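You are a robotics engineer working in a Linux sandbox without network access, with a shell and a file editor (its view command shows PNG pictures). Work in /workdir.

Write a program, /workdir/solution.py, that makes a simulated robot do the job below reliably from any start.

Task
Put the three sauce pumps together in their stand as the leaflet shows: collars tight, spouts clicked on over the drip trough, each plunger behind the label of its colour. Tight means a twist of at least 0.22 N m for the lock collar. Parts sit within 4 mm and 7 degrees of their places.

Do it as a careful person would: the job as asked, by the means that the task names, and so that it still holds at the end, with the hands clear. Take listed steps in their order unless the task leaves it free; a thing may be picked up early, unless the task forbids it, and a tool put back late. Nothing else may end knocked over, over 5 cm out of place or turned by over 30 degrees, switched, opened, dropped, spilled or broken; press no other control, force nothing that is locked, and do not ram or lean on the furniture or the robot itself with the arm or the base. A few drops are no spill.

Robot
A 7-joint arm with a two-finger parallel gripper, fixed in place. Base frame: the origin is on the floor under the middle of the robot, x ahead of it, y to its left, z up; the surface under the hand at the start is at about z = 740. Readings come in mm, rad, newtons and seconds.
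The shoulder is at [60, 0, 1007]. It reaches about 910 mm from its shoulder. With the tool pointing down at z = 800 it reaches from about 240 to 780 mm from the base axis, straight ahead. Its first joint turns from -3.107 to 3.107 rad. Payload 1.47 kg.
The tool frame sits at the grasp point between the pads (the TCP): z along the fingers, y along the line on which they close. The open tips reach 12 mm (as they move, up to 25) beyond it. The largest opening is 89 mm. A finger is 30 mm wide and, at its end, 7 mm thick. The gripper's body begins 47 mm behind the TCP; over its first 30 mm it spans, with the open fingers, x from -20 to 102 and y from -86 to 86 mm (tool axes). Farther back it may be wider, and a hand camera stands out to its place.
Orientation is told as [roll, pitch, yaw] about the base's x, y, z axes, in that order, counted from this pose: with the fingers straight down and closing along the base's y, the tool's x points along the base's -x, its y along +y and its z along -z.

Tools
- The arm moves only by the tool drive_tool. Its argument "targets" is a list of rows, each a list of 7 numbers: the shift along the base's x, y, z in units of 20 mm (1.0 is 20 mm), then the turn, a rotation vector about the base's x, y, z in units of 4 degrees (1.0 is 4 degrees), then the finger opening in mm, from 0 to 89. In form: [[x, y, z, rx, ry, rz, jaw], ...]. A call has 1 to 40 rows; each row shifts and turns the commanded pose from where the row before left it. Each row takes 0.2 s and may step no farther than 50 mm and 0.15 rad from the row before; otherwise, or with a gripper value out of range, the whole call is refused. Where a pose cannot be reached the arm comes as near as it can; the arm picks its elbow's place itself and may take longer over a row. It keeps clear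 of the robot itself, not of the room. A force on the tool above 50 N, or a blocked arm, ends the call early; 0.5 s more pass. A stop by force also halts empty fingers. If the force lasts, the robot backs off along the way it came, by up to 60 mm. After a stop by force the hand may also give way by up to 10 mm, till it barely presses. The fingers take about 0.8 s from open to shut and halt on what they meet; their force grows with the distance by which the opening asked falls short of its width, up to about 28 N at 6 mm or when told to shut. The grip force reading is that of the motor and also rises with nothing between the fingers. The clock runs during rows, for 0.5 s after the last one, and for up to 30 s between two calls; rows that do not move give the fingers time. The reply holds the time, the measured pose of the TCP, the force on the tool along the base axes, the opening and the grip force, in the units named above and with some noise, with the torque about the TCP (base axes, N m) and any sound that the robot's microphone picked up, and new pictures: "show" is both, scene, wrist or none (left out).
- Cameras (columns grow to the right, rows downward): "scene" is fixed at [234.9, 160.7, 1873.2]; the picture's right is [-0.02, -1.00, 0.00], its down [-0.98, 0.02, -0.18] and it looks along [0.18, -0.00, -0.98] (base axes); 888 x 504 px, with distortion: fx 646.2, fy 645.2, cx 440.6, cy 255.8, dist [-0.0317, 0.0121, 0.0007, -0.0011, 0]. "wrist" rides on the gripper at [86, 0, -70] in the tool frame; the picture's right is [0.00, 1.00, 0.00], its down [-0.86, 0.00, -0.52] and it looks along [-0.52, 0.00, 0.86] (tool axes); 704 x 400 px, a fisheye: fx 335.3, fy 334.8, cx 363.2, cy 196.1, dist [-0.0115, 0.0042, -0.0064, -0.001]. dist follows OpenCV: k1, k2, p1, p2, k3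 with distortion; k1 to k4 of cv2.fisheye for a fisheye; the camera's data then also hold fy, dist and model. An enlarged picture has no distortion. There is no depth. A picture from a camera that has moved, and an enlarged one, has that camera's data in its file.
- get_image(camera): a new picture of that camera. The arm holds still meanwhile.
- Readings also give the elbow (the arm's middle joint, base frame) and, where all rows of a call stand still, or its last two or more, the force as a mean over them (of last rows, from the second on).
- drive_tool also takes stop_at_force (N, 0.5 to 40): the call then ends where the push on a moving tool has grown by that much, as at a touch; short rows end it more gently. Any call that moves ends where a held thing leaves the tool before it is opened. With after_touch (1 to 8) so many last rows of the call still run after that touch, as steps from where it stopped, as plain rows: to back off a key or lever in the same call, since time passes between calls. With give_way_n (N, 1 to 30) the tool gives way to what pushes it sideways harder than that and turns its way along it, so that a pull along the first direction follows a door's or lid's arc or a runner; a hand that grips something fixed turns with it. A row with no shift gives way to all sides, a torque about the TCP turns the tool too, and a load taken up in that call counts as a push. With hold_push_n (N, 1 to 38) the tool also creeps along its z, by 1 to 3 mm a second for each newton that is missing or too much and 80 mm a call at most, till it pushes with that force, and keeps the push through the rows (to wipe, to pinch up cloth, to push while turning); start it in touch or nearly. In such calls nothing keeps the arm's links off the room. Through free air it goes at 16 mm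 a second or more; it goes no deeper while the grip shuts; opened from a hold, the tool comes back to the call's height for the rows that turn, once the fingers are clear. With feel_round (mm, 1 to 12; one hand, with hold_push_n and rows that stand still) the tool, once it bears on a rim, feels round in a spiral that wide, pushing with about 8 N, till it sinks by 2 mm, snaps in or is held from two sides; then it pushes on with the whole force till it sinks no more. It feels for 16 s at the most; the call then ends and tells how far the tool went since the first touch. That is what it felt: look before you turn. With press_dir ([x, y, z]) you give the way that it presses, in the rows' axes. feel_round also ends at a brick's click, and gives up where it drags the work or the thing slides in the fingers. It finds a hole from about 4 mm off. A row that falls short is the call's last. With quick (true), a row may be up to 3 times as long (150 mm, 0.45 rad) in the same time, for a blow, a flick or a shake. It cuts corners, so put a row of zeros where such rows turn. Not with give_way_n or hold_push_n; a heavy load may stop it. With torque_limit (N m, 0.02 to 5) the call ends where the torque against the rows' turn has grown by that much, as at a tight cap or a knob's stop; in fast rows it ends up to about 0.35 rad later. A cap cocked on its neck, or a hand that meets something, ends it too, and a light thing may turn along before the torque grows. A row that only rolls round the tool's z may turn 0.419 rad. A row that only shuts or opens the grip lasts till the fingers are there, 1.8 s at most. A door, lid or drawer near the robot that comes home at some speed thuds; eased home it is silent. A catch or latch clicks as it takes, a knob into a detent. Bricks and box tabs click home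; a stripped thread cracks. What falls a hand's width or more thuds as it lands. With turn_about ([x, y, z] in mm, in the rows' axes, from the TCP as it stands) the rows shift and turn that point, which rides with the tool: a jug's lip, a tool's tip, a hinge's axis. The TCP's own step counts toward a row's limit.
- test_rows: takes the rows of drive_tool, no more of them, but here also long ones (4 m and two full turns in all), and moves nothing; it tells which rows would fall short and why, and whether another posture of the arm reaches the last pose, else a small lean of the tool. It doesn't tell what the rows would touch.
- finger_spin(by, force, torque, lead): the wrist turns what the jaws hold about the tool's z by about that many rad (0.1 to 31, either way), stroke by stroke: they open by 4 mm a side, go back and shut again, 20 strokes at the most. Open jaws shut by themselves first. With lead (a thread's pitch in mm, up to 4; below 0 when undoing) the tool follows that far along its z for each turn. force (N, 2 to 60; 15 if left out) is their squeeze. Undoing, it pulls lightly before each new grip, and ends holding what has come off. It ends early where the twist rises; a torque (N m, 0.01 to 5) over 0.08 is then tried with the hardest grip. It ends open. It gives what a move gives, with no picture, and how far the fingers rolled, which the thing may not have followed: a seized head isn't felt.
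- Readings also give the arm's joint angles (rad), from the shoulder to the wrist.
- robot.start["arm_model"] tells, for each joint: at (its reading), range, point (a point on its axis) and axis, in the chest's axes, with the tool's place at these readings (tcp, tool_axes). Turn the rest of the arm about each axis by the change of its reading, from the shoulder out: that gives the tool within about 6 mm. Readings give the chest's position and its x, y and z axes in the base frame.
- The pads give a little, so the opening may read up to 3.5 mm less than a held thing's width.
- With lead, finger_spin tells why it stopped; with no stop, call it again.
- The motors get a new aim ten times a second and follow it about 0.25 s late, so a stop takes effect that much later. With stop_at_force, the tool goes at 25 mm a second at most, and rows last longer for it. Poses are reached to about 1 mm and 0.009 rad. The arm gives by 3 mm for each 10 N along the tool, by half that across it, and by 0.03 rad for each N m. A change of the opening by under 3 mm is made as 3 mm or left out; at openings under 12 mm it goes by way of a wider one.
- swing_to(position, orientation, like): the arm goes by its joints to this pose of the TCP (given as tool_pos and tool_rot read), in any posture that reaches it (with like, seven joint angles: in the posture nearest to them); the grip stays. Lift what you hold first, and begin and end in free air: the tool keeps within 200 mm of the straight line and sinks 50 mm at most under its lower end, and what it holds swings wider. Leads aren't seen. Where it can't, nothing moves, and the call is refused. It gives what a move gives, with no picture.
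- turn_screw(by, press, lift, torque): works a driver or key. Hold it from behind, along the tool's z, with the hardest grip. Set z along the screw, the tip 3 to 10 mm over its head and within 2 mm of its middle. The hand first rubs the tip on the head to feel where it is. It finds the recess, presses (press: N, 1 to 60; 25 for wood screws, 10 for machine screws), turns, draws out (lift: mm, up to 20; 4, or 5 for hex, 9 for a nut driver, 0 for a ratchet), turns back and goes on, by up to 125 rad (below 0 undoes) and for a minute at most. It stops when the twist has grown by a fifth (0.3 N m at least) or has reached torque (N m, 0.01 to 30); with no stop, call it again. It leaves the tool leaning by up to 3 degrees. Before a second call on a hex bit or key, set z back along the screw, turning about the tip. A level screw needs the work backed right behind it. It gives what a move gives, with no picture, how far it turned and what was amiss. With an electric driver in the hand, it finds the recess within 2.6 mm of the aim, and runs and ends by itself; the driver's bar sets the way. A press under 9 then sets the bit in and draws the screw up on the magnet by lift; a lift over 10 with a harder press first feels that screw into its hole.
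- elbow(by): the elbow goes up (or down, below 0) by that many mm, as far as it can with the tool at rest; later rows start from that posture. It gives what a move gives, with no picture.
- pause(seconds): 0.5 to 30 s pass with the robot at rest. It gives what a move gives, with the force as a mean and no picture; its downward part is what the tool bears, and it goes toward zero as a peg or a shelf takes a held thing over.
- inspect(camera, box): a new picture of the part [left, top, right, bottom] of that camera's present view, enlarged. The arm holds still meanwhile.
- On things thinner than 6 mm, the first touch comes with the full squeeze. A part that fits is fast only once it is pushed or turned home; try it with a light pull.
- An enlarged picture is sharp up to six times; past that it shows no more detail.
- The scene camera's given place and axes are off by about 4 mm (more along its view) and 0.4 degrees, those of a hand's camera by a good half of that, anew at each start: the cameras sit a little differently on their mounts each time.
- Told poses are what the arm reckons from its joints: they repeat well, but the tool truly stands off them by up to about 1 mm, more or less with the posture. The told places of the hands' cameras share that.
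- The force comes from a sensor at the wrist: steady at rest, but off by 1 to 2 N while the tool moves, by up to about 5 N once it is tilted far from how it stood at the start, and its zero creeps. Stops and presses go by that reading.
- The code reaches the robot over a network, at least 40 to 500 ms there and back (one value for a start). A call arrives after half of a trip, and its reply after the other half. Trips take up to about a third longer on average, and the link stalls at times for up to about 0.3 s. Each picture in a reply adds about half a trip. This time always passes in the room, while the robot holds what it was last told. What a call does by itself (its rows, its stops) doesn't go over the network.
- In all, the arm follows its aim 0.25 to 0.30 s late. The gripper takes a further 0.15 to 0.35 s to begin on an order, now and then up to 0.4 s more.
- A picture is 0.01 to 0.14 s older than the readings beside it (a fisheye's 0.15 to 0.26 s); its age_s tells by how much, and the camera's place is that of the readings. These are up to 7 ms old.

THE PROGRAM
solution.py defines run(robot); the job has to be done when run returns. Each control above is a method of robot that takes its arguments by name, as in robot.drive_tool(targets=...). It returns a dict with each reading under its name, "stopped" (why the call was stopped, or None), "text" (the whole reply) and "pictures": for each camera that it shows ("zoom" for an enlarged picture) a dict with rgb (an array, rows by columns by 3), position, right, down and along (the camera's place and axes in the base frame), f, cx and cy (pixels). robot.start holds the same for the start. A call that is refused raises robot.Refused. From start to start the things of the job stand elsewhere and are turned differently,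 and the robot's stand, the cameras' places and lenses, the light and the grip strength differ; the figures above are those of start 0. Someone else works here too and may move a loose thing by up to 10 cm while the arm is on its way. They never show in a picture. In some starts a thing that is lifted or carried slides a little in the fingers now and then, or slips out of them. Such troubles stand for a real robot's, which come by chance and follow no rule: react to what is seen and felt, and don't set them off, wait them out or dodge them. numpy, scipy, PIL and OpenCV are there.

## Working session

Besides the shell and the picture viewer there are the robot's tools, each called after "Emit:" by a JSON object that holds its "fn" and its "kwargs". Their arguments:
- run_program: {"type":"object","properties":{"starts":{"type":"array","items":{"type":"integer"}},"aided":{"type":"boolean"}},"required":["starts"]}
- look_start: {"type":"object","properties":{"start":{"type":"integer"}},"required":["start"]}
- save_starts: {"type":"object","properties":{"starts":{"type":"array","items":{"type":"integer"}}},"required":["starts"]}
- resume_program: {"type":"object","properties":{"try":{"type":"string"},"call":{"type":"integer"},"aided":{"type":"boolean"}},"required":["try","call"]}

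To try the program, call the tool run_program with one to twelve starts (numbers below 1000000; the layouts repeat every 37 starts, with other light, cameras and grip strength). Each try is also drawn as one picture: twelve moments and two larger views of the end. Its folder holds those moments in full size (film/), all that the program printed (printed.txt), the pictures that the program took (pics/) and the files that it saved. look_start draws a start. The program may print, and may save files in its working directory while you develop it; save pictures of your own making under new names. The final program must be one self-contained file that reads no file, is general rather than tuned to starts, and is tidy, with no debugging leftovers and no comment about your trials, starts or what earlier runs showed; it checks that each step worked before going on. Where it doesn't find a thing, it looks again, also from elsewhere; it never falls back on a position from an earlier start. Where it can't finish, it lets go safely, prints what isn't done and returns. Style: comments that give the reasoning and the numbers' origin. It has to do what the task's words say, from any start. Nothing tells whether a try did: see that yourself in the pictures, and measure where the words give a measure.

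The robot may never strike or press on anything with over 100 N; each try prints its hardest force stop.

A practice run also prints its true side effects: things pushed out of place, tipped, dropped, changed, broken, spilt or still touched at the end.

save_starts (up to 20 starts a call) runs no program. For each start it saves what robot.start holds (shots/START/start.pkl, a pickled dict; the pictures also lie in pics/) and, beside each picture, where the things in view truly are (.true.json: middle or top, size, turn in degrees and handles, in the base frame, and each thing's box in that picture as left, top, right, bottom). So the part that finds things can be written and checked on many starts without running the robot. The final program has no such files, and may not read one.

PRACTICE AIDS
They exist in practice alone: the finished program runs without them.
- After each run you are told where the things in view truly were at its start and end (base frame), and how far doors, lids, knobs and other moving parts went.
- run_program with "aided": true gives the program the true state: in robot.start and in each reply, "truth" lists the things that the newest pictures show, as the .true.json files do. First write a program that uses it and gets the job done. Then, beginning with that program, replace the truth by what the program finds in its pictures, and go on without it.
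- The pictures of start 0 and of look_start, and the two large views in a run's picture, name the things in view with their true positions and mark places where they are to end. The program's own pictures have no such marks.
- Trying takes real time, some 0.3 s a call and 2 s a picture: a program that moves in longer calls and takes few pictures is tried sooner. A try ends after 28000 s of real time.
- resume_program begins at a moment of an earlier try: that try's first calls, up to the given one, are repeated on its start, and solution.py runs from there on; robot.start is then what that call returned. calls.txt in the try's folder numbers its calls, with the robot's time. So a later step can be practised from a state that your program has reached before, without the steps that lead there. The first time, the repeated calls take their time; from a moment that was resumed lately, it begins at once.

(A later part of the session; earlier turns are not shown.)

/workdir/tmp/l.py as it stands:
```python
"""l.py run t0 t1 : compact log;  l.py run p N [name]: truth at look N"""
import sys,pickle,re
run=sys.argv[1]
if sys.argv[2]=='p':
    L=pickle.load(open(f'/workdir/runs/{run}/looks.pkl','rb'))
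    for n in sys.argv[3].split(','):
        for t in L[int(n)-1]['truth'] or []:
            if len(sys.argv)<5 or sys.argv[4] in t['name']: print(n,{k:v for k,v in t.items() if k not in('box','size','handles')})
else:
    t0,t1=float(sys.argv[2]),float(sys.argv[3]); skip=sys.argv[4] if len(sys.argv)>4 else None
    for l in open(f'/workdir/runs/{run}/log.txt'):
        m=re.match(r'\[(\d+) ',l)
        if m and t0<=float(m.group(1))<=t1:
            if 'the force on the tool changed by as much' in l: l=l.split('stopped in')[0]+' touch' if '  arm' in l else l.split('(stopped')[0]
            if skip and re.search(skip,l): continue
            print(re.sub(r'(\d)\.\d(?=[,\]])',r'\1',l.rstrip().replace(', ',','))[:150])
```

View /workdir/tmp/a.png

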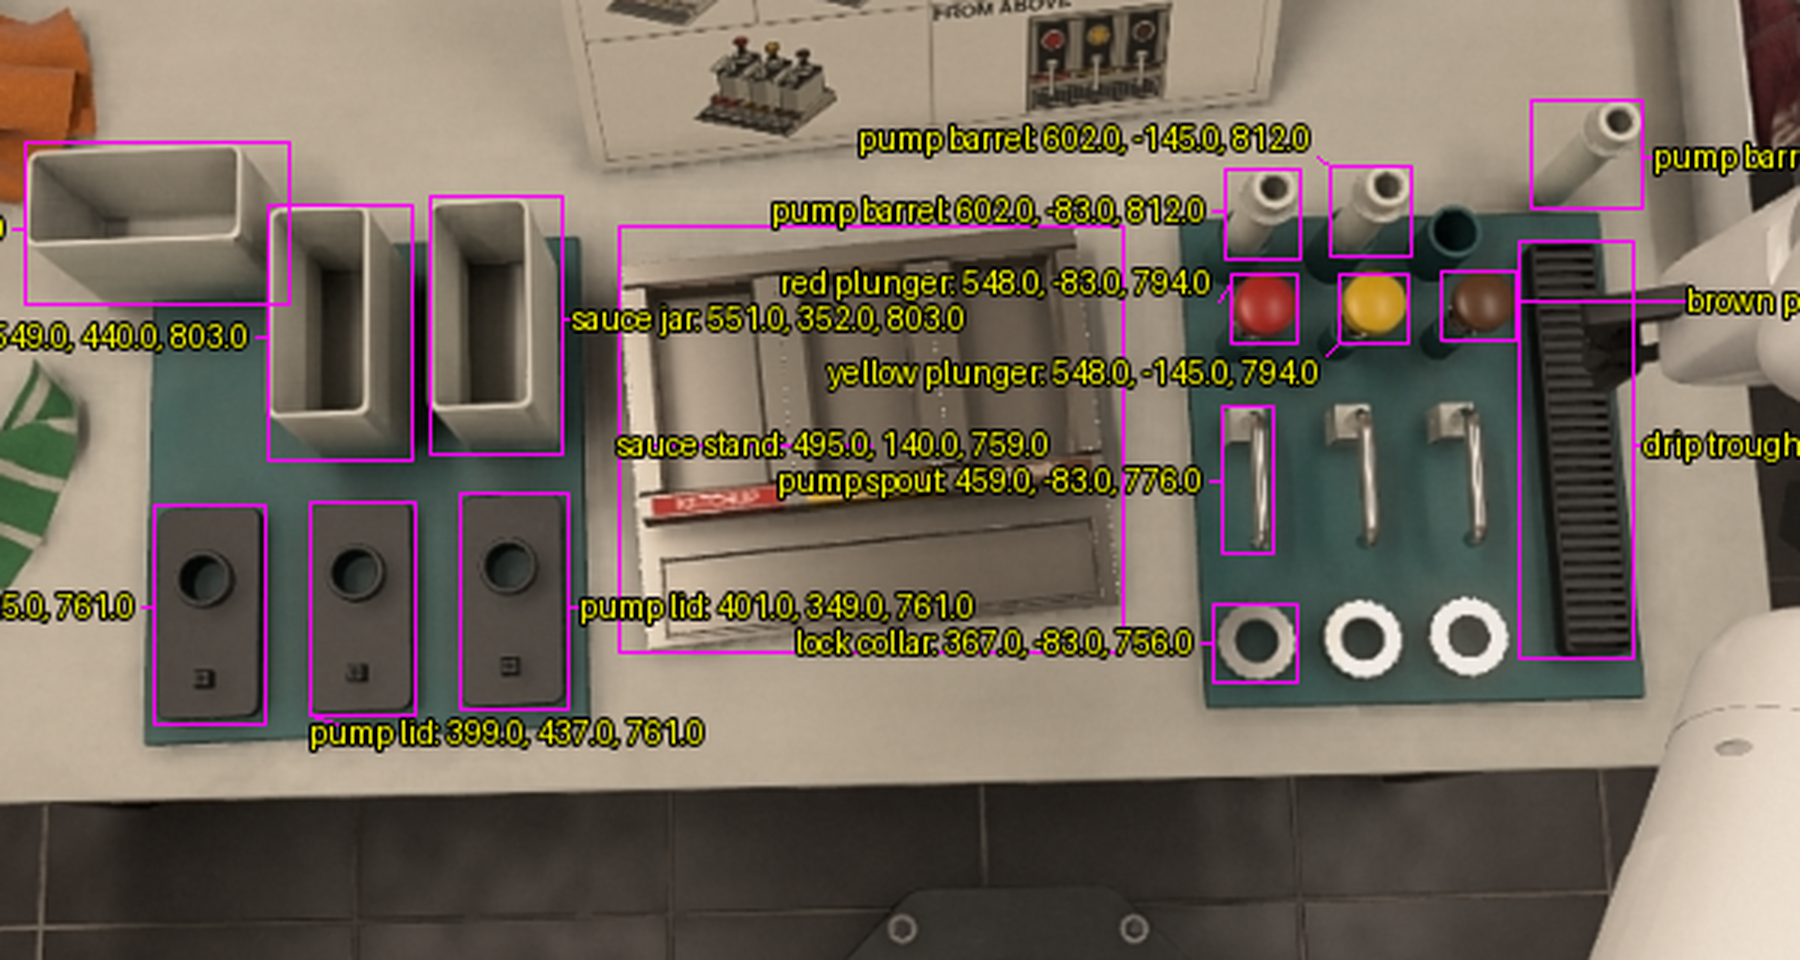

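```bash
cd /workdir; cat src/10_geometry.py src/30_vision.py src/35_search.py
```

```text
import functools
import itertools

import cv2
import numpy as np
from scipy.spatial import ConvexHull
from scipy.spatial.transform import Rotation

# ---------------------------------------------------------------------------------------------
# Geometry. Lengths are in mm, and a pose is a 4 x 4 matrix in the base frame unless said so.
# ---------------------------------------------------------------------------------------------

X, Y, Z = np.eye(3)
DOWN = np.diag([-1.0, 1.0, -1.0])       # the tool's axes when it reads [0, 0, 0]
inv, norm, rad = np.linalg.inv, np.linalg.norm, np.radians


def unit(v):
    return v / np.maximum(norm(v, axis=-1, keepdims=True), 1e-9)


def turn(axis, degrees=None):
    """Rotation matrix of a rotation vector, or of an axis and an angle in degrees."""
    vector = np.asarray(axis, float) * (1.0 if degrees is None else rad(degrees))
    return cv2.Rodrigues(vector)[0]


def rotvec(R):
    return Rotation.from_matrix(R).as_rotvec()


def swing(a, b):
    """The smallest rotation that takes direction a to direction b."""
    c = np.cross(a, b)
    return turn(unit(c) * np.arctan2(norm(c), np.dot(a, b)))


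def angle(a, b):
    return np.degrees(np.arctan2(norm(np.cross(a, b)), np.dot(a, b)))


def pose(p=(0, 0, 0), R=np.eye(3)):
    T = np.eye(4)
    T[:3, :3], T[:3, 3] = R, p
    return T


def nudge(v):
    """Pose of a small shift v[:3] and turn v[3:]."""
    return pose(v[:3], turn(v[3:]))


def shifted(T, d):
    return pose(T[:3, 3] + d, T[:3, :3])


def apply(T, points):
    return np.asarray(points, float) @ T[:3, :3].T + T[:3, 3]


def heading(v):
    return np.degrees(np.arctan2(v[1], v[0]))


def wrap(degrees):
    return (degrees + 180.0) % 360.0 - 180.0


class Solid:
    """A box, or a cylinder about its own z, for clearances and for what hides what."""

    def __init__(self, T, half, is_round=False):
        self.T, self.half, self.is_round = T, np.asarray(half, float), is_round

    def at(self, T):
        return Solid(T @ self.T, self.half, self.is_round)

    @property
    def top(self):
        return self.T[2, 3] + np.abs(self.T[2, :3]) @ self.half

    def local(self, points):
        return (points - self.T[:3, 3]) @ self.T[:3, :3]

    def distance(self, points):
        """From the surface to each point; below 0 inside."""
        x, y, z = np.moveaxis(np.abs(self.local(points)), -1, 0)
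        if self.is_round:
            beyond = np.hypot(x, y) - self.half[0], z - self.half[2]
        else:
            beyond = x - self.half[0], y - self.half[1], z - self.half[2]
        return (np.sqrt(sum(np.maximum(d, 0) ** 2 for d in beyond))
                + np.minimum(functools.reduce(np.maximum, beyond), 0))

    def skin(self, step=12.0):
        """Points on the surface, about that far apart."""
        ticks = [np.linspace(-h, h, 2 + int(2 * h / step)) for h in self.half]
        if self.is_round:
            points = [(self.half[0] * np.cos(a), self.half[0] * np.sin(a), z)
                      for a in rad(np.arange(0, 360, 30)) for z in ticks[2]]
        else:
            points = np.array(list(itertools.product(*ticks)))
            points = points[(np.abs(points) > self.half - 1e-6).any(1)]
        return apply(self.T, points)

    def hides(self, points, eye, grow):
        """Which of the points lie behind this solid, grown by that much, as seen from the eye."""
        o = self.local(eye)
        d = self.local(points) - o
        d[np.abs(d) < 1e-9] = 1e-9
        half = np.maximum(self.half + grow, 0.05)
        a, b = (-half - o) / d, (half - o) / d
        first = functools.reduce(np.maximum, np.minimum(a, b).T)
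        last = functools.reduce(np.minimum, np.maximum(a, b).T)
        if self.is_round:
            dd, od = (d[:, :2] ** 2).sum(1), d[:, :2] @ o[:2]
            square = od ** 2 - dd * (o[:2] @ o[:2] - half[0] ** 2)
            root = np.sqrt(np.maximum(square, 0))
            first = np.maximum(first, (-od - root) / dd)
            last = np.minimum(last, (-od + root) / dd)
        return (first < last) & (first < 1) & (last > 0)


def box(x, y, z):
    """Solid between the given (low, high) bounds."""
    low, high = np.array([x, y, z], float).T
    return Solid(pose((low + high) / 2), np.abs(high - low) / 2)


def cylinder(a, b, radius):
    a, b = np.asarray(a, float), np.asarray(b, float)
    return Solid(pose((a + b) / 2, swing(Z, unit(b - a))), (radius, radius, norm(b - a) / 2), True)


def hidden(solids, points, eye, grow):
    return functools.reduce(np.logical_or, (s.hides(points, eye, grow) for s in solids),
                            np.zeros(len(points), bool))


def distance(solids, points):
    return functools.reduce(np.minimum, (s.distance(points) for s in solids),
                            np.full(points.shape[:-1], 1e4))


# ---------------------------------------------------------------------------------------------
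# Vision: pictures, and the fitting of a shape's edges to them.
# ---------------------------------------------------------------------------------------------

class View:
    """One picture of the hand camera. `fix` corrects the camera's told place on its mount."""

    def __init__(self, picture, fix, tool=None, jaw=None):
        axes = np.column_stack([picture[k] for k in ("right", "down", "along")])
        self.told = pose(picture["position"], Rotation.from_matrix(axes).as_matrix())
        self.camera = self.told @ fix
        self.tool, self.jaw = tool, jaw
        self.focal = np.array([picture["f"], picture.get("fy", picture["f"])])
        self.centre = np.array([picture["cx"], picture["cy"]]) - 0.5    # to pixel centres
        self.fisheye = np.array(picture["dist"]) if picture.get("model") == "fisheye" else None
        self.rgb = cv2.GaussianBlur(np.asarray(picture["rgb"], np.float32), (0, 0), 0.8)
        self.hand = [] if tool is None else [s.at(tool) for s in hand_solids(jaw)]

    @property
    def eye(self):
        return self.camera[:3, 3]

    def project(self, points, camera=None):
        camera = self.camera if camera is None else camera
        p = (points - camera[:3, 3]) @ camera[:3, :3]
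        if self.fisheye is None:
            return p[..., :2] / np.maximum(p[..., 2:], 1.0) * self.focal + self.centre
        r = norm(p[..., :2], axis=-1, keepdims=True) + 1e-9
        t = np.minimum(np.arctan2(r, p[..., 2:]), 1.3)
        t = t * (1 + sum(k * t ** (2 * i + 2) for i, k in enumerate(self.fisheye)))
        return p[..., :2] / r * t * self.focal + self.centre

    def within(self, pixels, border=4):
        height, width = self.rgb.shape[:2]
        return ((pixels > border) & (pixels < [width - 1 - border, height - 1 - border])).all(-1)

    def shows(self, points, own=(), others=()):
        """Which points are in the picture and not hidden. A part's own solids are shrunk so that
        they spare its edges; the others are grown, as their outlines would pass for its edges."""
        seen = self.within(self.project(points))
        for solids, grow in ((own, -0.7), (self.hand, 1.0), (others, 0.7)):
            seen &= ~hidden(solids, points, self.eye, grow)
        return seen

    def sees(self, shape, T, others):
        """Whether enough is in sight to judge by: over a quarter of the edges that the shape turns
        to the camera, or 120 edge points of a large one."""
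        points = apply(T, shape.edges_from(apply(inv(T), self.eye))[0])
        facing = ~hidden(shape.at(T), points, self.eye, -0.7)
        return self.shows(points[facing], (), others).sum() > min(0.27 * facing.sum(), 120)

    def sample(self, image, pixels):
        flat = pixels.astype(np.float32).reshape(-1, pixels.shape[-2], 2)
        values = cv2.remap(image, flat[..., 0], flat[..., 1], cv2.INTER_LINEAR,
                           borderMode=cv2.BORDER_REPLICATE)
        return values.reshape(pixels.shape[:-1] + image.shape[2:])


class Traces:
    """The edges that a picture has across each visible edge point of a shape, within `reach`."""

    def __init__(self, view, camera, shape, T, reach, others):
        self.view = view
        eye = apply(inv(T), view.eye)
        points, along, signs = shape.edges_from(eye, view.focal[0] / norm(eye - shape.middle) > 1.6)
        world = apply(T, points)
        seen = view.shows(world, shape.at(T), others)
        self.pixels = view.project(world, camera)
        step = view.project(apply(T, points + along), camera) - self.pixels
        self.scale = view.focal[0] / norm(world - view.eye, axis=1)       # pixels in a mm
        seen &= norm(step, axis=1) > 0.25 * self.scale                    # not seen end-on
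        self.points, self.pixels, self.scale = points[seen], self.pixels[seen], self.scale[seen]
        self.count = len(self.points)
        if not self.count:
            return
        step, signs = step[seen], signs[seen] * (eye[2] > self.points[:, 2])
        self.normal = unit(step) @ [[0, -1], [1, 0]]
        n = int(np.ceil(reach * np.median(self.scale) / 0.7)) + 3
        across = np.arange(-n, n + 1) * 0.7
        lines = self.pixels[:, None] + across[:, None] * self.normal[:, None]
        profile = np.mean([view.sample(view.rgb, lines + k * step[:, None])
                           for k in (-0.9, -0.3, 0.3, 0.9)], axis=0)
        slope = (profile[:, 2:] - profile[:, :-2]) / 1.4
        size = norm(slope, axis=-1)
        before, here, after = size[:, :-2], size[:, 1:-1], size[:, 2:]
        peak = (here > before) & (here >= after)
        peak &= signs[:, None] * slope[:, 1:-1].sum(-1) >= 0
        bend = np.minimum(before - 2 * here + after, -1e-9)
        offsets = across[2:-2] + 0.7 * np.clip(0.5 * (before - after) / bend, -0.5, 0.5)
        # As a share of the brightness an edge is as strong on the black lid as on the white jar.
        # Grain gives slopes of about 0.005 a pixel and a plain edge 0.05 or more.
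        contrast = here / (profile[:, 2:-2].mean(-1) + 25.0)
        strength = peak * contrast ** 2 / (contrast ** 2 + 0.025 ** 2)
        best = np.argsort(-strength, axis=1)[:, :8]
        self.offsets = np.take_along_axis(offsets, best, 1) / self.scale[:, None]
        self.strength = np.take_along_axis(strength, best, 1)

    def shift(self, T, camera):
        """How far (mm) each point would move across its edge."""
        moved = self.view.project(apply(T, self.points), camera) - self.pixels
        return (moved * self.normal).sum(1) / self.scale

    def support(self, spread):
        return self.nearest(np.zeros(self.count), spread)[1]

    def coincide(self, other):
        """For each point and each of the other's, whether they lie on one edge of the picture."""
        apart = (other.pixels - self.pixels[:, None]) / self.scale[:, None, None]
        return ((np.abs((apart * self.normal[:, None]).sum(-1)) < 1.5) & (norm(apart, axis=-1) < 4)
                & (np.abs(self.normal @ other.normal.T) > 0.9))

    def nearest(self, shift, spread):
        """For each point so moved: how far off its likeliest edge lies, and how far to trust it."""
        gaps = self.offsets - shift[:, None]
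        spread = np.maximum(spread, 0.8 / self.scale)[:, None]
        trust = self.strength * np.exp(-0.5 * (gaps / spread) ** 2)
        best = np.arange(self.count), trust.argmax(1)
        return gaps[best], trust[best]


def fit(shape, T, views, slack, reach=3.0, others=(), frame=None, sway=0.0, mount=None):
    """Move pose T till the shape's edges lie on those of the pictures. Gives the pose, and for
    each visible edge point how well the pictures bear it out, from 0 to 1.

    slack: how far T may be off (3 shifts in mm, 3 turns in degrees) along the axes of `frame`,
    by default the base's axes at the shape's middle. sway: how far (degrees) each picture may be
    off on its own, as the arm's errors differ with its posture. mount: the slack of the camera on
    its mount; the views' cameras are then corrected too.
    """
    frame = pose(apply(T, shape.middle)) if frame is None else frame
    local = inv(frame) @ T
    slack = np.vstack([slack, np.zeros(6) if mount is None else mount]
                      + [(0, 0, 0, sway, sway, 0)] * len(views)) * [1, 1, 1, *rad([1] * 3)]
    free = slack > 0
    steps = np.eye(slack.size)[free.ravel()].reshape(-1, *slack.shape)
    prior, v = np.diag(slack[free] ** -2.0), np.zeros(slack.shape)

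    def placed(v):
        return frame @ nudge(v[0]) @ local

    def camera(v, k):
        return views[k].camera @ nudge(v[1] + v[2 + k])

    for spreads in ([reach, reach * 0.7, reach * 0.5], [min(reach * 0.4, 1.2), 0.8, 0.6],
                    [0.5, 0.4, 0.3]):
        traces = []
        for k, view in enumerate(views):
            t = Traces(view, camera(v, k), shape, placed(v), 2.2 * spreads[0], others)
            if t.count:
                traces.append((t, np.column_stack([
                    t.shift(placed(v + d * 1e-4), camera(v + d * 1e-4, k)) / 1e-4
                    if d[[0, 1, 2 + k]].any() else np.zeros(t.count) for d in steps])))
        if sum(t.count for t, _ in traces) < 12:
            return T, np.zeros(1)
        change = np.zeros(len(steps))
        for spread in np.repeat(spreads, 3):
            H, g = prior, -prior @ (v[free] + change)
            for t, J in traces:
                gaps, trust = t.nearest(J @ change, spread)
                # Neighbouring points err alike, so a picture counts as 40 measurements of 0.3 mm.
                w = trust * 40.0 / max(t.count, 60) / max(0.3, spread, 0.6 / t.scale.mean()) ** 2
                H, g = H + (J.T * w) @ J, g + (J.T * w) @ gaps
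            change += np.linalg.solve(H, g)
        v[free] += change
    if mount is not None:
        for view in views:
            view.camera = view.camera @ nudge(v[1])
    return placed(v), np.concatenate([t.nearest(J @ change, 0.6)[1] for t, J in traces])


# ---------------------------------------------------------------------------------------------
# Finding things: their colours, and a search for their outlines in a picture from above.
# ---------------------------------------------------------------------------------------------

def table_white(views):
    """The table's colour, which tells the light's brightness and cast: it is most of what is
    bright and nearly grey."""
    rgb = np.concatenate([view.rgb[::8, ::8].reshape(-1, 3) for view in views])
    rgb = rgb[(np.ptp(rgb, axis=1) < 0.3 * rgb.max(1)) & (rgb.max(1) < 253)]
    return np.median(rgb[rgb[:, 1] >= 0.75 * np.percentile(rgb[:, 1], 90)], axis=0)


def has_tone(rgb, tone):
    """For colours relative to the table's. The mats have half as much red as green, and even the
    brown knob has 1.5 times as much red as blue; the lids are a third as bright as the table."""
    r, g, b = np.moveaxis(rgb + 0.04, -1, 0)
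    teal, coloured = g > 1.3 * r, r > 1.3 * b
    grey = ~teal & ~coloured
    return {"teal": teal, "coloured": coloured & (r > 0.2),
            "dark": grey & (g < 0.6), "pale": grey & (g > 0.3)}[tone]


COLOURS = {"red": 0.03, "brown": 0.32, "yellow": 0.8}      # their hues, in rising order


def hue(rgb):
    """Where green lies between blue and red, in the most coloured third of the samples. Highlights
    and white print add the same to all three, which leaves this as it is."""
    r, g, b = np.median(rgb[np.argsort(rgb[:, 2] - rgb[:, 0])[:1 + len(rgb) // 3]], axis=0)
    return (g - b) / max(r - b, 0.01)


def total(maps):
    """Sum of maps that go up to 10: 25 of them fit in a byte, which adds up fastest."""
    return sum(functools.reduce(np.add, maps[k:k + 25]).astype(np.float32)
               for k in range(0, len(maps), 25))


class Chart:
    """A picture laid flat on the table, about a point, as maps of edges by direction and of tones.
    What is higher up looks the same there, only enlarged about the point under the camera."""

    BINS, UNSEEN = 24, 5

    def __init__(self, view, white, centre, radius):
        self.view, self.eye = view, view.eye
        self.cell = max(0.8, (self.eye[2] - TABLE) / view.focal[0])
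        ticks = np.arange(-radius, radius, self.cell)
        self.corner, self.size = np.asarray(centre[:2]) - radius, 2 * radius
        grid = np.dstack(np.broadcast_arrays(centre[0] + ticks, centre[1] + ticks[:, None], TABLE))
        pixels = view.project(grid)
        self.coarse = grid[2::5, 2::5].copy()
        rgb = view.sample(view.rgb, pixels)
        self.rgb, log = rgb / white.astype(np.float32), np.log(rgb + 25.0)
        dx, dy = (cv2.Sobel(log, -1, *order, scale=1 / 8) for order in ((1, 0), (0, 1)))
        xx, yy, xy = (dx * dx).sum(2), (dy * dy).sum(2), (dx * dy).sum(2)
        across = 0.5 * np.arctan2(2 * xy, xx - yy)
        across += np.pi * (np.cos(across) * dx.sum(2) + np.sin(across) * dy.sum(2) < 0)
        self.across, self.strength = across, (xx + yy) / (xx + yy + 0.02 ** 2)
        self.seen, self.maps = None, {}

    def covers(self, point):
        return np.abs(point[:2] - self.corner - self.size / 2).max() < self.size / 2

    def map(self, key):
        """How well each place suits a tone, or an edge (direction, signed or not), from 0 to 10."""
        if key not in self.maps:
            if isinstance(key, str):
                image = has_tone(self.rgb, key)
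            else:
                cos = np.cos(self.across - np.float32(key[0] * 2 * np.pi / self.BINS))
                image = self.strength * np.square(np.square(np.maximum(cos, 0) if key[1] else cos)) ** 2
            self.maps[key] = np.where(self.seen, 10.4 * image, self.UNSEEN).astype(np.uint8)
        return self.maps[key]

    def layer(self, key, z, cell, border):
        """That map for things at height z, on a grid of this cell with a border round it."""
        image = self.map(key)
        gain = (self.eye[2] - TABLE) / (self.eye[2] - z)
        if not isinstance(key, str):
            image = cv2.dilate(image, np.ones((1 + 2 * round(0.6 * cell / self.cell),) * 2, np.uint8))
        start = self.eye[:2] + (self.corner - border * cell - self.eye[:2]) * gain - self.corner
        M = np.column_stack([np.eye(2) * cell * gain, start]) / self.cell
        size = int(self.size / cell) + 2 * border
        return cv2.warpAffine(image, M, (size, size), borderValue=self.UNSEEN,
                              flags=cv2.INTER_LINEAR | cv2.WARP_INVERSE_MAP)

    def search(self, shape, poses, known, most):
        """The likeliest places and turns of the shape in each of these poses, with scores. What the
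        known solids cover is blanked, so that their edges are not found a second time."""
        seen = self.view.shows(self.coarse.reshape(-1, 3), others=known).astype(np.uint8)
        self.seen = cv2.resize(seen.reshape(self.coarse.shape[:2]), self.across.shape) > 0
        found = [lead for T in poses for lead in self.slide(shape, T, most)]
        self.maps.clear()
        return found

    def slide(self, shape, T, most):
        """Try the shape in pose T at every place and turn."""
        above = np.array([0.0, 0.0, 1e5])
        points, along, signs = shape.edges_from(apply(inv(T), above))
        points, along, signs = apply(T, points), along @ T[:3, :3].T, signs * (T[2, 2] > 0.9)
        # An upright edge has no direction of its own when seen from above.
        keep = (np.abs(along[:, 2]) < 0.9) & ~hidden(shape.at(T), points, above, -0.7)
        across = np.arctan2(along[:, 1], along[:, 0]) + np.where(signs < 0, -1, 1) * np.pi / 2
        # Take up to 80 points, and more of the rare directions: short ends tell as much as long sides.
        kind = np.round(across * 8 / np.pi).astype(int) % 8
        share = np.cumsum(keep / np.sqrt(np.bincount(kind, keep)[kind] + 1))
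        keep = np.unique(np.searchsorted(share, np.linspace(0.005, 0.995, 80) * share[-1]))
        across = across[keep]
        points = np.vstack([points[keep], apply(T, shape.paint)])
        reach = norm(points[:, :2], axis=1).max()
        cell = np.clip(reach / 35, 1.5, 2.5)
        border, size = int(reach / cell) + 2, int(self.size / cell)
        period = shape.period if abs(T[2, 2]) > 0.999 else 360
        yaws = np.arange(0, max(period, 1), np.degrees(1.6 * cell / reach))
        layers, best, best_yaw = {}, *np.zeros((2, size, size), np.float32)
        heights = (np.round(points[:, 2] / 4) * 4).tolist()
        for yaw in yaws:
            cells = np.round(points @ turn(Z, yaw).T[:, :2] / cell).astype(int) + border
            bins = np.round((across + rad(yaw)) * self.BINS / 2 / np.pi).astype(int)
            keys = [(k % self.BINS, True) if sign else (k % (self.BINS // 2), False)
                    for k, sign in zip(bins.tolist(), signs[keep])] + [shape.tone] * len(shape.paint)
            pieces = []
            for key, (i, j), z in zip(keys, cells.tolist(), heights):
                if (key, z) not in layers:
                    layers[key, z] = self.layer(key, z, cell, border)
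                pieces.append(layers[key, z][j:j + size, i:i + size])
            score = total(pieces[:len(keep)]) * total(pieces[len(keep):])
            best_yaw[score > best] = yaw
            np.maximum(best, score, out=best)
        best /= 100 * len(keep) * len(shape.paint)
        found = []
        while len(found) < most and best.max() > 0.31:
            j, i = np.unravel_index(best.argmax(), best.shape)
            place = (*(self.corner + cell * np.array([i, j])), 0)
            found.append((best[j, i], pose(place, turn(Z, best_yaw[j, i])) @ T))
            cv2.circle(best, (int(i), int(j)), int(max(15, reach / 4) / cell), 0, -1)
        return found
```

```bash
cd /workdir; grep -v '#DBG' solution.py | awk 'length>100' | wc -l;  grep -v '#DBG' solution.py | awk 'length>104' | wc -l; for s in 158 163 166 168; do grep -h -B3 -A9 "slipped" runs/018_start$s/log.txt | grep -E "gripped|left the|slipped|found|examined" | cut -c1-120; echo; done; grep -h examined runs/018_start166/log.txt
```

```text
66
15
[98 p11] gripped [0.3, -1.0, -0.4] 40.0 [0.2, 0.6, 1.8]
[102 p11]   arm [615.0, 72.1, 892.1] 30.0 [-0.2, 0.2, -0.1] stopped in row 5: the held thing left the tool; the commande
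[102 p11] TROUBLE the drip trough slipped out of the fingers
[113 p14] found drip trough [613.1, 68.9, 757.4] 0.2 0.98
[113 p14] examined [610.7, 67.8, 870.1] missing [] 68.92
[148 p16] gripped [0.2, -0.2, 0.5] 40.0 [0.2, 0.2, -0.1]
[190 p20] gripped [-0.0, -0.2, 0.2] 56.0 [0.0, -0.1, 0.2]
[193 p20]   arm [226.1, 572.9, 913.0] 46.5 [0.1, -0.1, -0.1] stopped in row 3: the held thing left the tool; the command
[193 p20] TROUBLE the jar slipped out of the fingers
[205 p23] found jar [224.6, 575.5, 802.2] 0.28 1.18
[205 p23] examined [226.3, 573.1, 862.4] missing [] 77.92

[470 p41] gripped [0.5, 0.5, -0.1] 23.2 [-1.1, -0.5, 0.1]
[472 p41]   arm [522.4, 335.3, 911.5] 13.6 [-1.1, -0.6, -0.1] stopped in row 4: the held thing left the tool; the comman
[472 p41] TROUBLE the barrel slipped out of the fingers
[485 p44] found barrel [519.3, 332.7, 812.5] 0.12 0.95
[485 p44] examined [519.7, 333.3, 833.1] missing [] 52.72
[616 p54] gripped [-0.2, -0.3, 0.6] 23.2 [-1.4, -0.5, 0.9]
[619 p54]   arm [711.1, 320.4, 909.6] 14.0 [-1.6, -0.5, 0.9] stopped in row 1: the held thing left the tool; the command
[619 p54] TROUBLE the barrel slipped out of the fingers
[631 p57] found barrel [711.5, 321.0, 802.0] 0.1 0.82
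[631 p57] examined [711.3, 319.9, 828.2] missing [] 75.93

[149 p17] gripped [0.0, 0.1, 0.2] 56.0 [0.4, 0.2, 0.2]
[154 p17]   arm [560.4, 183.8, 913.0] 46.1 [0.1, 0.1, 0.1] stopped in row 6: the held thing left the tool; the commanded
[154 p17] TROUBLE the jar slipped out of the fingers
[166 p20] found jar [566.5, 280.3, 831.2] 0.13 1.2
[166 p20] examined [560.5, 183.8, 862.4] missing [] 77.23
[687 p62] gripped [0.1, 0.3, 0.8] 44.1 [-0.8, 0.2, 2.8]
[690 p62]   arm [371.9, -144.9, 833.8] 33.6 [-0.3, -0.5, 0.0] stopped in row 2: the held thing left the tool; the comman
[690 p62] TROUBLE the collar slipped out of the fingers
[709 p65] found collar [372.2, -139.3, 754.5] 0.06 1.03
[709 p65] examined [368.5, -141.4, 814.5] missing [] 105.7

[238 p21] gripped [0.4, -0.1, 0.1] 55.9 [-0.2, 0.0, 0.8]
[242 p21]   arm [141.6, 674.1, 917.2] 46.3 [0.2, -0.3, 0.7] stopped in row 3: the held thing left the tool; the commande
[242 p21] TROUBLE the jar slipped out of the fingers
[254 p24] found jar [149.2, 668.0, 801.6] 0.19 1.2
[254 p24] examined [144.7, 678.3, 863.4] missing [] 49.45
[371 p34] gripped [0.7, 0.0, 0.4] 60.0 [-0.1, 0.3, 0.7]
[377 p34]   arm [240.6, 456.5, 899.2] 49.7 [0.1, -0.1, 0.2] stopped in row 6: the held thing left the tool; the commande
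[377 p34] TROUBLE the lid slipped out of the fingers
[393 p37] found lid [207.1, 476.4, 762.5] 0.35 1.07
[393 p37] examined [240.6, 456.5, 882.9] missing [] 56.6
[462 p43] gripped [0.0, 0.0, -0.3] 60.0 [-0.2, -0.3, 0.8]
[468 p43]   arm [263.3, 454.5, 900.9] 49.7 [0.1, -0.3, 0.2] stopped in row 10: the held thing left the tool; the command
[468 p43] TROUBLE the lid slipped out of the fingers
[482 p46] found lid [226.7, 486.5, 762.9] 0.79 1.08
[482 p46] examined [263.2, 454.5, 884.6] missing [] 62.77
[601 p56] gripped [0.5, 0.4, 0.0] 24.0 [0.0, 0.1, 0.2]
[603 p56]   arm [715.5, 207.5, 915.2] 13.9 [-0.1, -0.4, 0.5] stopped in row 4: the held thing left the tool; the command
[603 p56] TROUBLE the barrel slipped out of the fingers
[616 p59] found barrel [714.0, 208.0, 813.1] 0.11 0.94
[616 p59] examined [716.2, 207.1, 833.8] missing [] 71.61

[132 p15] examined [399.5, 142.3, 757.9] missing [] 48.07
[166 p20] examined [560.5, 183.8, 862.4] missing [] 77.23
[709 p65] examined [368.5, -141.4, 814.5] missing [] 105.7
[1109 p88] examined [378.4, 391.2, 777.5] missing [] 350.03
[1303 p107] examined [485.4, 144.9, 758.9] missing [] 359.43
```

```bash
cd /workdir; python3 tmp/l.py 018_start166 105 135 | cut -c1-190; python3 tmp/l.py 018_start166 946 1180 | cut -c1-190; grep -c REST runs/018_*/log.txt; grep -h "examined" runs/018_*/log.txt | wc -l
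```

```text
[108 p11]   arm [399,148,781] 40.0 [-0,-0,0]  touch
[108 p11] lowered [0,-0,0] [-0,-0,0]
[111 p12] sits? drip trough 0.8 [-0,7,-1] 0.29 -0.03
[132 p15] sits? drip trough 0.97 [0,0,-2] 0.63 -0.13
[132 p15] examined [399,142,757] missing [] 48.07
[132 p15] plan jar [559,354,802] final [521,54,747] 0.0 cost 1.09 w 56 70.0 lean 0 0 twist -33 -6
[135 p16] refined jar 1.15 [559,354,802] [-0,0,0] 0.02
[946 p73]   arm [539,54,899] 68.4 [0,-0,0] the twist at the wrist rose to the torque asked for []
[946 p73] spun 12.93 [-1,-1,-4] the twist at the wrist rose to the torque asked for
[949 p73] plan spout [458,-206,777] final [476,234,865] 0.0 cost 3.82 w 20 34.0 lean 15 15 twist 26 -29
[953 p74] refined spout 1.06 [460,-204,777] [1,1,-0] 0.25
[958 p75] refined spout 1.07 [460,-204,776] [0,0,-0] 0.17
[967 p75] gripped [-0,-1,-0] 20.0 [0,-2,1]
[974 p76] load spout 1.09 1.09 [0,-2,0] [-0,0,-0]
[974 p76] base lid 1.13 [0,-0,-1] 0.72
[983 p76]   arm [463,230,900] 20.0 [0,-0,0]  touch
[983 p76] lowered [0,0,-1] [0,-0,0]
[985 p76]   arm [463,230,900] 20.0 [0,-0,2]  touch
[985 p76] pushed 12 0 [0,0,-0]
[987 p76]   arm [462,231,898] 20.0 [1,0,1]  touch
[987 p76] pushed 19 0 [-0,0,-1] heard: snap
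[991 p77] sits? spout 1.1 [1,0,-2] 0.27 -0.07
[991 p77] plan spout [460,-143,776] final [478,144,865] 0.0 cost 4.42 w 20 34.0 lean 15 15 twist 19 -19
[996 p78] refined spout 1.05 [460,-140,777] [-0,2,0] 0.2
[1008 p79] refined spout 1.05 [459,-142,776] [-0,-1,-0] 0.05
[1029 p79] gripped [-0,-0,-0] 20.0 [0,-0,0]
[1035 p80] load spout 0.93 0.96 [5,-0,-3] [-0,0,0]
[1035 p80] base lid 1.15 [0,-0,-1] 1.76
[1044 p80]   arm [477,142,901] 20.0 [0,-1,2]  touch
[1044 p80] firmer [1,0,4] [0,-1,2]
[1045 p80]   arm [477,142,900] 20.0 [0,-1,3]  touch
[1045 p80] lowered [0,-0,4] [0,-1,3]
[1047 p80]   arm [477,142,900] 20.0 [-0,-1,2]  touch
[1047 p80] pushed 12 0 [0,0,-0]
[1050 p80]   arm [479,142,893] 20.0 [-2,-2,19]  ['heard: snap']
[1050 p80] pushed 19 0 [2,0,-6] heard: snap
[1054 p81] sits? spout 1.1 [0,2,-1] 0.34 -0.06
[1054 p81] plan spout [460,-79,776] REST [404,416,748] 0.24 cost 1.41 w 10 24.0 lean 0 0 twist 11 -4
[1061 p82] refined spout 1.06 [460,-78,777] [-0,0,0] 0.13
[1065 p83] refined spout 1.08 [460,-78,776] [-0,-0,-0] 0.21
[1074 p83] gripped [-0,-0,0] 9.9 [-0,0,0]
[1083 p84] load spout 1.04 1.04 [0,-0,1] [-3,0,-0]
[1092 p84]   arm [387,396,819] 9.9 [0,-0,0]  touch
[1092 p84] lowered [-0,0,-2] [0,-0,0]
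[1109 p88] gone? spout [378,391,777] 0.44
[1109 p88] sits? drip trough 1.16 [1,-1,-0] 0.42 -0.12
[1109 p88] found spout [369,381,761] 28.11 0.83
[1109 p88] examined [378,391,777] missing [] 350.03
[1109 p88] plan spout [369,381,761] final [483,54,865] 0.0 cost 3.26 w 20 34.0 lean 13 15 twist -4 -6
[1141 p89] refined spout 0.99 [369,381,761] [-0,0,0] 28.89
[1145 p90] refined spout 1.01 [369,381,761] [-0,-0,-0] 28.71
[1154 p90] gripped [0,0,0] 20.0 [0,-0,-0]
[1161 p91] load spout 0.86 0.86 [-0,-0,-0] [0,-0,-0]
[1161 p91] base lid 0.97 [-2,-0,-1] 1.07
[1170 p91]   arm [496,53,899] 20.0 [0,-1,1]  touch
[1170 p91] lowered [0,-0,-0] [0,-1,1]
[1172 p91]   arm [496,53,899] 20.0 [-0,-0,1]  touch
[1172 p91] pushed 12 0 [0,0,-0]
[1174 p91]   arm [496,53,898] 20.0 [-0,-0,1]  touch
[1174 p91] pushed 19 0 [0,0,-1] heard: snap
[1177 p92] sits? spout 1.13 [-0,1,-2] 0.24 0.32
[1177 p92] plan red plunger [549,-78,794] final [535,235,846] 0.0 cost 0.98 w 34 48.0 lean 0 0 twist 8 6
runs/018_start155/log.txt:0
runs/018_start156/log.txt:0
runs/018_start158/log.txt:0
runs/018_start161/log.txt:0
runs/018_start162/log.txt:0
runs/018_start163/log.txt:1
runs/018_start165/log.txt:0
runs/018_start166/log.txt:1
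runs/018_start168/log.txt:0
runs/018_start169/log.txt:0
runs/018_start171/log.txt:0
runs/018_start174/log.txt:1
34
```

```bash
cd /workdir; for s in 163 174; do grep -A14 REST runs/018_start$s/log.txt | cut -c1-170 | grep -v "arm \["; echo; done; grep -h "plan .*final" runs/018_*/log.txt | awk '{for(i=1;i<=NF;i++) if($i=="cost") print $(i+1), $0}' | sort -rn | head -14 | cut -c1-170;  grep -h -E "firmer|felt|flipped|route faults|short|pushed 2" runs/018_*/log.txt | cut -c1-150
```

```text
[1189 p82] plan spout [417.4, 232.9, 777.0] REST [36.4, 520.4, 748.6] 0.35 cost 1.42 w 10 24.0 lean 1 0 twist 12 0
[1197 p83] refined spout 1.06 [415.4, 234.0, 777.5] [-2.0, 1.1, 0.5] 0.15
[1202 p84] refined spout 1.07 [415.3, 234.1, 777.2] [-0.1, 0.1, -0.3] 0.26
[1215 p84] gripped [-0.3, -0.1, 0.3] 10.0 [-0.9, -0.4, 1.2]
[1225 p85] load spout 1.06 1.06 [1.0, -0.7, 1.3] [-1.8, 0.3, -0.3]
[1237 p85] lowered [0.8, 0.2, -1.9] [-0.9, -0.5, 1.4]
[1254 p89] gone? spout [38.0, 479.4, 780.7] 0.54
[1254 p89] sits? drip trough 0.0 [0.0, 0.0, 0.0] 0.0 0.0
[1254 p89] found spout [38.6, 470.1, 759.7] 26.48 0.98
[1254 p89] examined [37.8, 484.1, 777.6] missing [] 106.66
[1254 p89] plan spout [38.6, 470.1, 759.7] final [369.8, 322.4, 866.2] 0.0 cost 3.19 w 20 34.0 lean 11 15 twist 0 -1
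[1263 p90] refined spout 1.0 [38.6, 471.1, 762.0] [0.1, 1.0, 2.2] 28.9
[1269 p91] refined spout 1.02 [38.3, 471.0, 761.4] [-0.3, -0.1, -0.6] 28.96
[1281 p91] gripped [0.6, -0.7, 0.0] 20.0 [-0.9, -0.3, 1.3]

[1010 p69] plan spout [457.1, -86.7, 777.9] REST [398.6, 393.4, 749.0] 0.13 cost 1.41 w 10 24.0 lean 1 0 twist 13 -4
[1018 p70] refined spout 1.05 [459.4, -86.7, 777.4] [2.2, -0.0, -0.6] 0.16
[1023 p71] refined spout 1.08 [459.3, -86.8, 777.1] [-0.1, -0.1, -0.3] 0.24
[1034 p71] gripped [0.1, 0.6, -0.5] 9.9 [0.4, -0.4, -0.4]
[1043 p72] load spout 1.07 1.07 [-1.4, 0.9, -0.0] [1.4, 0.4, 0.2]
[1054 p72] lowered [-0.1, 0.3, -2.0] [0.0, -0.9, 0.1]
[1076 p76] gone? spout [374.0, 368.6, 777.3] 0.44
[1076 p76] sits? drip trough 1.15 [1.6, 0.1, -2.5] 0.46 0.08
[1076 p76] found spout [364.4, 359.5, 761.7] 28.13 0.91
[1076 p76] examined [374.0, 368.6, 777.3] missing [] 93.3
[1076 p76] plan spout [364.4, 359.5, 761.7] final [493.0, 35.0, 866.1] 0.0 cost 3.38 w 20 34.0 lean 13 15 twist -4 0
[1084 p77] refined spout 1.05 [364.7, 359.7, 762.0] [0.3, 0.2, 0.3] 28.83
[1089 p78] refined spout 1.05 [364.6, 359.7, 761.6] [-0.1, 0.0, -0.4] 28.79
[1100 p78] gripped [-0.1, 0.5, -0.2] 20.1 [0.1, -0.3, -0.1]

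9.23 [182 p19] plan jar [132.3, 796.9, 802.1] final [327.6, 489.6, 747.8] 0.0 cost 9.23 w 56 70.0 lean 45 45 twist -22 -18
7.42 [214 p18] plan jar [101.7, 796.0, 800.4] final [270.8, 478.8, 748.2] 0.0 cost 7.42 w 2.5 16.5 lean 29 30 twist 30 67
7.06 [860 p69] plan collar [343.0, -275.5, 753.6] final [501.3, -70.8, 876.0] 0.0 cost 7.06 w 45.6 59.6 lean 31 30 twist 60 51
6.42 [949 p65] plan spout [459.7, -147.8, 780.7] final [488.0, 126.0, 866.1] 0.0 cost 6.42 w 20 34.0 lean 10 15 twist -159 167
6.16 [311 p34] plan lid [339.1, 224.6, 760.9] final [472.8, 110.1, 850.2] 0.0 cost 6.16 w 60 74.0 lean 1 0 twist 148 -14
5.57 [463 p53] plan lid [-34.7, 643.0, 761.0] final [291.2, 523.6, 850.7] 0.0 cost 5.57 w 60 74.0 lean 0 0 twist -15 157
5.48 [48 p10] plan drip trough [429.7, -381.4, 757.2] final [354.9, 17.3, 748.0] 0.21 cost 5.48 w 40 54.0 lean 15 15 twist 45 87
5.35 [848 p66] plan spout [410.7, -244.6, 779.5] final [435.1, 19.6, 865.7] 0.0 cost 5.35 w 20 34.0 lean 11 15 twist 35 -2
5.3 [101 p13] plan drip trough [430.8, -384.7, 757.4] final [370.7, 28.3, 748.0] 0.16 cost 5.3 w 40 54.0 lean 15 15 twist 45 80
5.14 [887 p70] plan spout [410.6, -182.3, 776.9] final [437.0, -70.0, 865.7] 0.0 cost 5.14 w 20 34.0 lean 15 15 twist 27 12
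5.11 [1078 p81] plan spout [410.6, -184.7, 776.9] final [443.2, -66.8, 865.8] 0.0 cost 5.11 w 20 34.0 lean 15 15 twist 27 6
5.01 [35 p7] plan drip trough [647.3, 32.2, 757.6] final [304.7, 269.8, 748.1] 0.09 cost 5.01 w 40 54.0 lean 15 15 twist 42 -94
5.0 [340 p41] plan jar [131.3, 802.9, 803.0] final [290.6, 522.8, 748.2] 0.0 cost 5.0 w 56 70.0 lean 30 30 twist 38 -24
4.92 [1034 p77] plan spout [410.7, -246.6, 777.1] final [449.6, 21.9, 865.8] 0.0 cost 4.92 w 20 34.0 lean 15 15 twist 35 -7
[113 p11] firmer [0.1, -0.2, 4.6] [0.0, -0.3, 0.7]
[0 p0]   route faults 3 32
[0 p0]   route faults 1 40
[0 p0]   route faults 10 44
[337 p28] TROUBLE the fingers stopped 7 mm short of the lid
[867 p68] firmer [0.4, 0.9, 7.0] [-1.5, -0.7, 1.2]
[1300 p92] firmer [-0.0, 0.7, 9.4] [-0.9, -0.2, 1.6]
[1326 p93] pushed 21 6 [-1.7, -1.7, -0.5] heard: snap
[1044 p80] firmer [1.0, 0.0, 4.4] [0.1, -1.2, 2.4]
[1170 p86] firmer [0.0, 1.0, 5.5] [-0.5, 0.5, 0.0]
[149 p15] TROUBLE the fingers stopped 4 mm short of the jar
[182 p20] TROUBLE the fingers stopped 4 mm short of the jar
[212 p25] TROUBLE the fingers stopped 4 mm short of the jar
[241 p30] TROUBLE the fingers stopped 4 mm short of the jar
[1000 p68] firmer [-0.1, 0.6, 6.8] [-0.5, -0.4, -0.4]
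[1117 p79] firmer [-0.1, -0.0, 5.5] [0.7, -0.1, 0.2]
```

```bash
cd /workdir; cat tmp/lib.py; cat tmp/sub.py
```

```text
import sys,glob,json,os,pickle,importlib.util
sys.path.insert(0,'/workdir/tmp')
import numpy as np, cv2
np.set_printoptions(precision=2,suppress=True,linewidth=200)
_src=''.join(open(f).read() for f in sorted(glob.glob('/workdir/src/*.py')))
open('/workdir/tmp/_sol.py','w').write(_src)
import _sol as S
from _sol import *
import vw
from vw import hcat,vcat,load
def draw(view,items,size=None,gamma=1.0,others=()):
    im=np.ascontiguousarray((255*(view.rgb[:,:,::-1]/255)**gamma).astype(np.uint8))
    k=1 if size is None else size/im.shape[1]
    if size: im=cv2.resize(im,None,fx=k,fy=k,interpolation=cv2.INTER_CUBIC if k>1 else cv2.INTER_AREA)
    for shape,T in items:
        t=Traces(view,view.camera,shape,T,1.5,others)
        if not t.count: continue
        g,tr=t.nearest(np.zeros(t.count),0.6)
        for q,w in zip(t.pixels,tr):
            cv2.circle(im,tuple(int(round(((c+.5)*k-.5)*16)) for c in q),16,(0,255,0) if w>.4 else (0,0,255),-1,cv2.LINE_AA,4)
    return im
def rect(views,T,u,v,ur,vr,s,tick=10,gamma=1,o=(0,0,0)):
    """mean rectified picture in the frame T"""
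    ims=[];us=np.arange(ur[0],ur[1],1/s); vs=np.arange(vr[1],vr[0],-1/s)
    P=apply(T,np.array(o,float)+us[None,:,None]*np.array(u,float)+vs[:,None,None]*np.array(v,float))
    acc=0;n=1e-6
    for w in views:
        q=w.project(P); m=w.within(q)[...,None]; acc=acc+m*w.sample(w.rgb,q); n=n+m
    im=np.ascontiguousarray((255*np.clip(acc/n/255,0,1)**gamma).astype(np.uint8)[:,:,::-1])
    ov=im.copy()
    tu=range(int(np.ceil(ur[0]/tick))*tick,int(ur[1])+1,tick); tv=range(int(np.ceil(vr[0]/tick))*tick,int(vr[1])+1,tick)
    for t in tu: x=int(round((t-ur[0])*s)); cv2.line(ov,(x,0),(x,im.shape[0]),(0,255,255),1)
    for t in tv: y=int(round((vr[1]-t)*s)); cv2.line(ov,(0,y),(im.shape[1],y),(0,255,255),1)
    im=cv2.addWeighted(im,.7,ov,.3,0)
    for t in tu: cv2.putText(im,str(t),(int((t-ur[0])*s)+1,12),0,.38,(0,0,255),1)
    for t in tv: cv2.putText(im,str(t),(0,int((vr[1]-t)*s)-2),0,.38,(0,0,255),1)
    return im
def section(views,T,a,b,zs,out=(0,0,0),width=6,mn=.25):
    """edges crossing the line a-b (xy): for each, position along the line and height where the views agree"""
    a,b=np.array([*a,0.]),np.array([*b,0.]); L=norm(b-a); u=(b-a)/L; n=np.cross(Z,u)
    s=np.arange(0,L,.1); zs=np.arange(*zs,.25); acc=0;cnt=1e-6
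    for w in views:
        P=a+s[None,:,None]*u+zs[:,None,None]*Z
        qs=[w.project(apply(T,P+k*n)) for k in np.linspace(-width/2,width/2,7)]
        pr=np.mean([w.sample(np.log(w.rgb+25),q) for q in qs],0); sc=w.focal[0]/norm(apply(T,a)-w.eye)
        g=norm(np.gradient(cv2.GaussianBlur(pr,(0,0),1.5,sigmaY=.01),axis=1),axis=-1)*10/sc; m=w.within(qs[3])
        acc=acc+m*g/(g+.06); cnt=cnt+m
    E=acc/cnt
    from scipy.ndimage import maximum_filter
    pk=(E==maximum_filter(E,(17,9)))&(E>mn)
    ax=np.argmax(np.abs(u))
    return sorted((round(float(a[ax]+s[j]*u[ax]),1),float(zs[i]),round(float(E[i,j]),2)) for i,j in zip(*np.nonzero(pk)))
def views_of(run,sel=None,jaw=89):
    fs=sorted(glob.glob(f'/workdir/runs/{run}/pics/*zoom.png'))
    if sel is not None: fs=fs[sel] if isinstance(sel,slice) else [f for f in fs if int(os.path.basename(f).split('_')[0]) in sel]
    out=[]
    for f in fs:
        v=View(load(f),np.eye(4)); v.tool=v.told@inv(CAMERA); v.jaw=jaw; v.hand=[s.at(v.tool) for s in hand_solids(jaw)]; out.append(v)
    return out
SH={s.name:s for s in COUNTS}
class Run:
    def __init__(s,run):
        s.run=run; s.looks=pickle.load(open(f'/workdir/runs/{run}/looks.pkl','rb')); s.files=sorted(glob.glob(f'/workdir/runs/{run}/pics/*zoom.png'),key=lambda f:int(os.path.basename(f).split('_')[0]))
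    def view(s,n,fix=None):
        k=s.looks[n-1]; v=View(load(s.files[n-1]),k['fix'] if fix is None else fix,k['tool'],k['jaw']); return v
    def world(s,n):
        k=s.looks[n-1]; w=World.__new__(World); w.white=k['white']; w.table=k['table']; w.things=[]; w.held=None; w.letdowns=[]
        for name,T,c,seated,held in k['things']:
            t=Thing(SH[name],T); t.colour=c; t.hue=COLOURS.get(c); w.things.append(t)
            if seated: t.seat=Seat(t.shape,w.things[0],inv(w.things[0].T)@T,0,True)
            if held: w.held=t
        return w
    def show(s,n,size=640,model=False,gamma=1.0):
        v=s.view(n); w=s.world(n); im=draw(v,[(t.shape,t.T) for t in w.things] if model else [],size,gamma)
        cv2.putText(im,f'{s.run[-3:]} p{n}',(4,16),0,.55,(0,255,255),2); return im
def crop(v,p,half,size=400,items=(),gamma=1.0,others=()):
    q=v.project(np.array([p],float))[0]; r=half*v.focal[0]/norm(np.array(p)-v.eye); k=size/(2*r)
    M=np.array([[k,0,size/2-k*q[0]],[0,k,size/2-k*q[1]]]); im=cv2.warpAffine((255*(v.rgb[:,:,::-1]/255)**gamma).astype(np.uint8),M,(size,size),flags=cv2.INTER_CUBIC)
    for shape,T in items:
        t=Traces(v,v.camera,shape,T,1.5,others)
        if not t.count: continue
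        g,tr=t.nearest(np.zeros(t.count),0.6)
        for u,w in zip(t.pixels,tr): cv2.circle(im,tuple(int(round(c*16)) for c in M@[*u,1]),16,(0,255,0) if w>.4 else (0,0,255),-1,cv2.LINE_AA,4)
    return im
def sub(f,a,b,n=1):
    import glob
    f=glob.glob(f'/workdir/src/{f}*.py')[0]
    s=open(f).read(); assert s.count(a)>=1,(f,a); s=s.replace(a,b) if n==0 else s.replace(a,b,n); open(f,'w').write(s)
```

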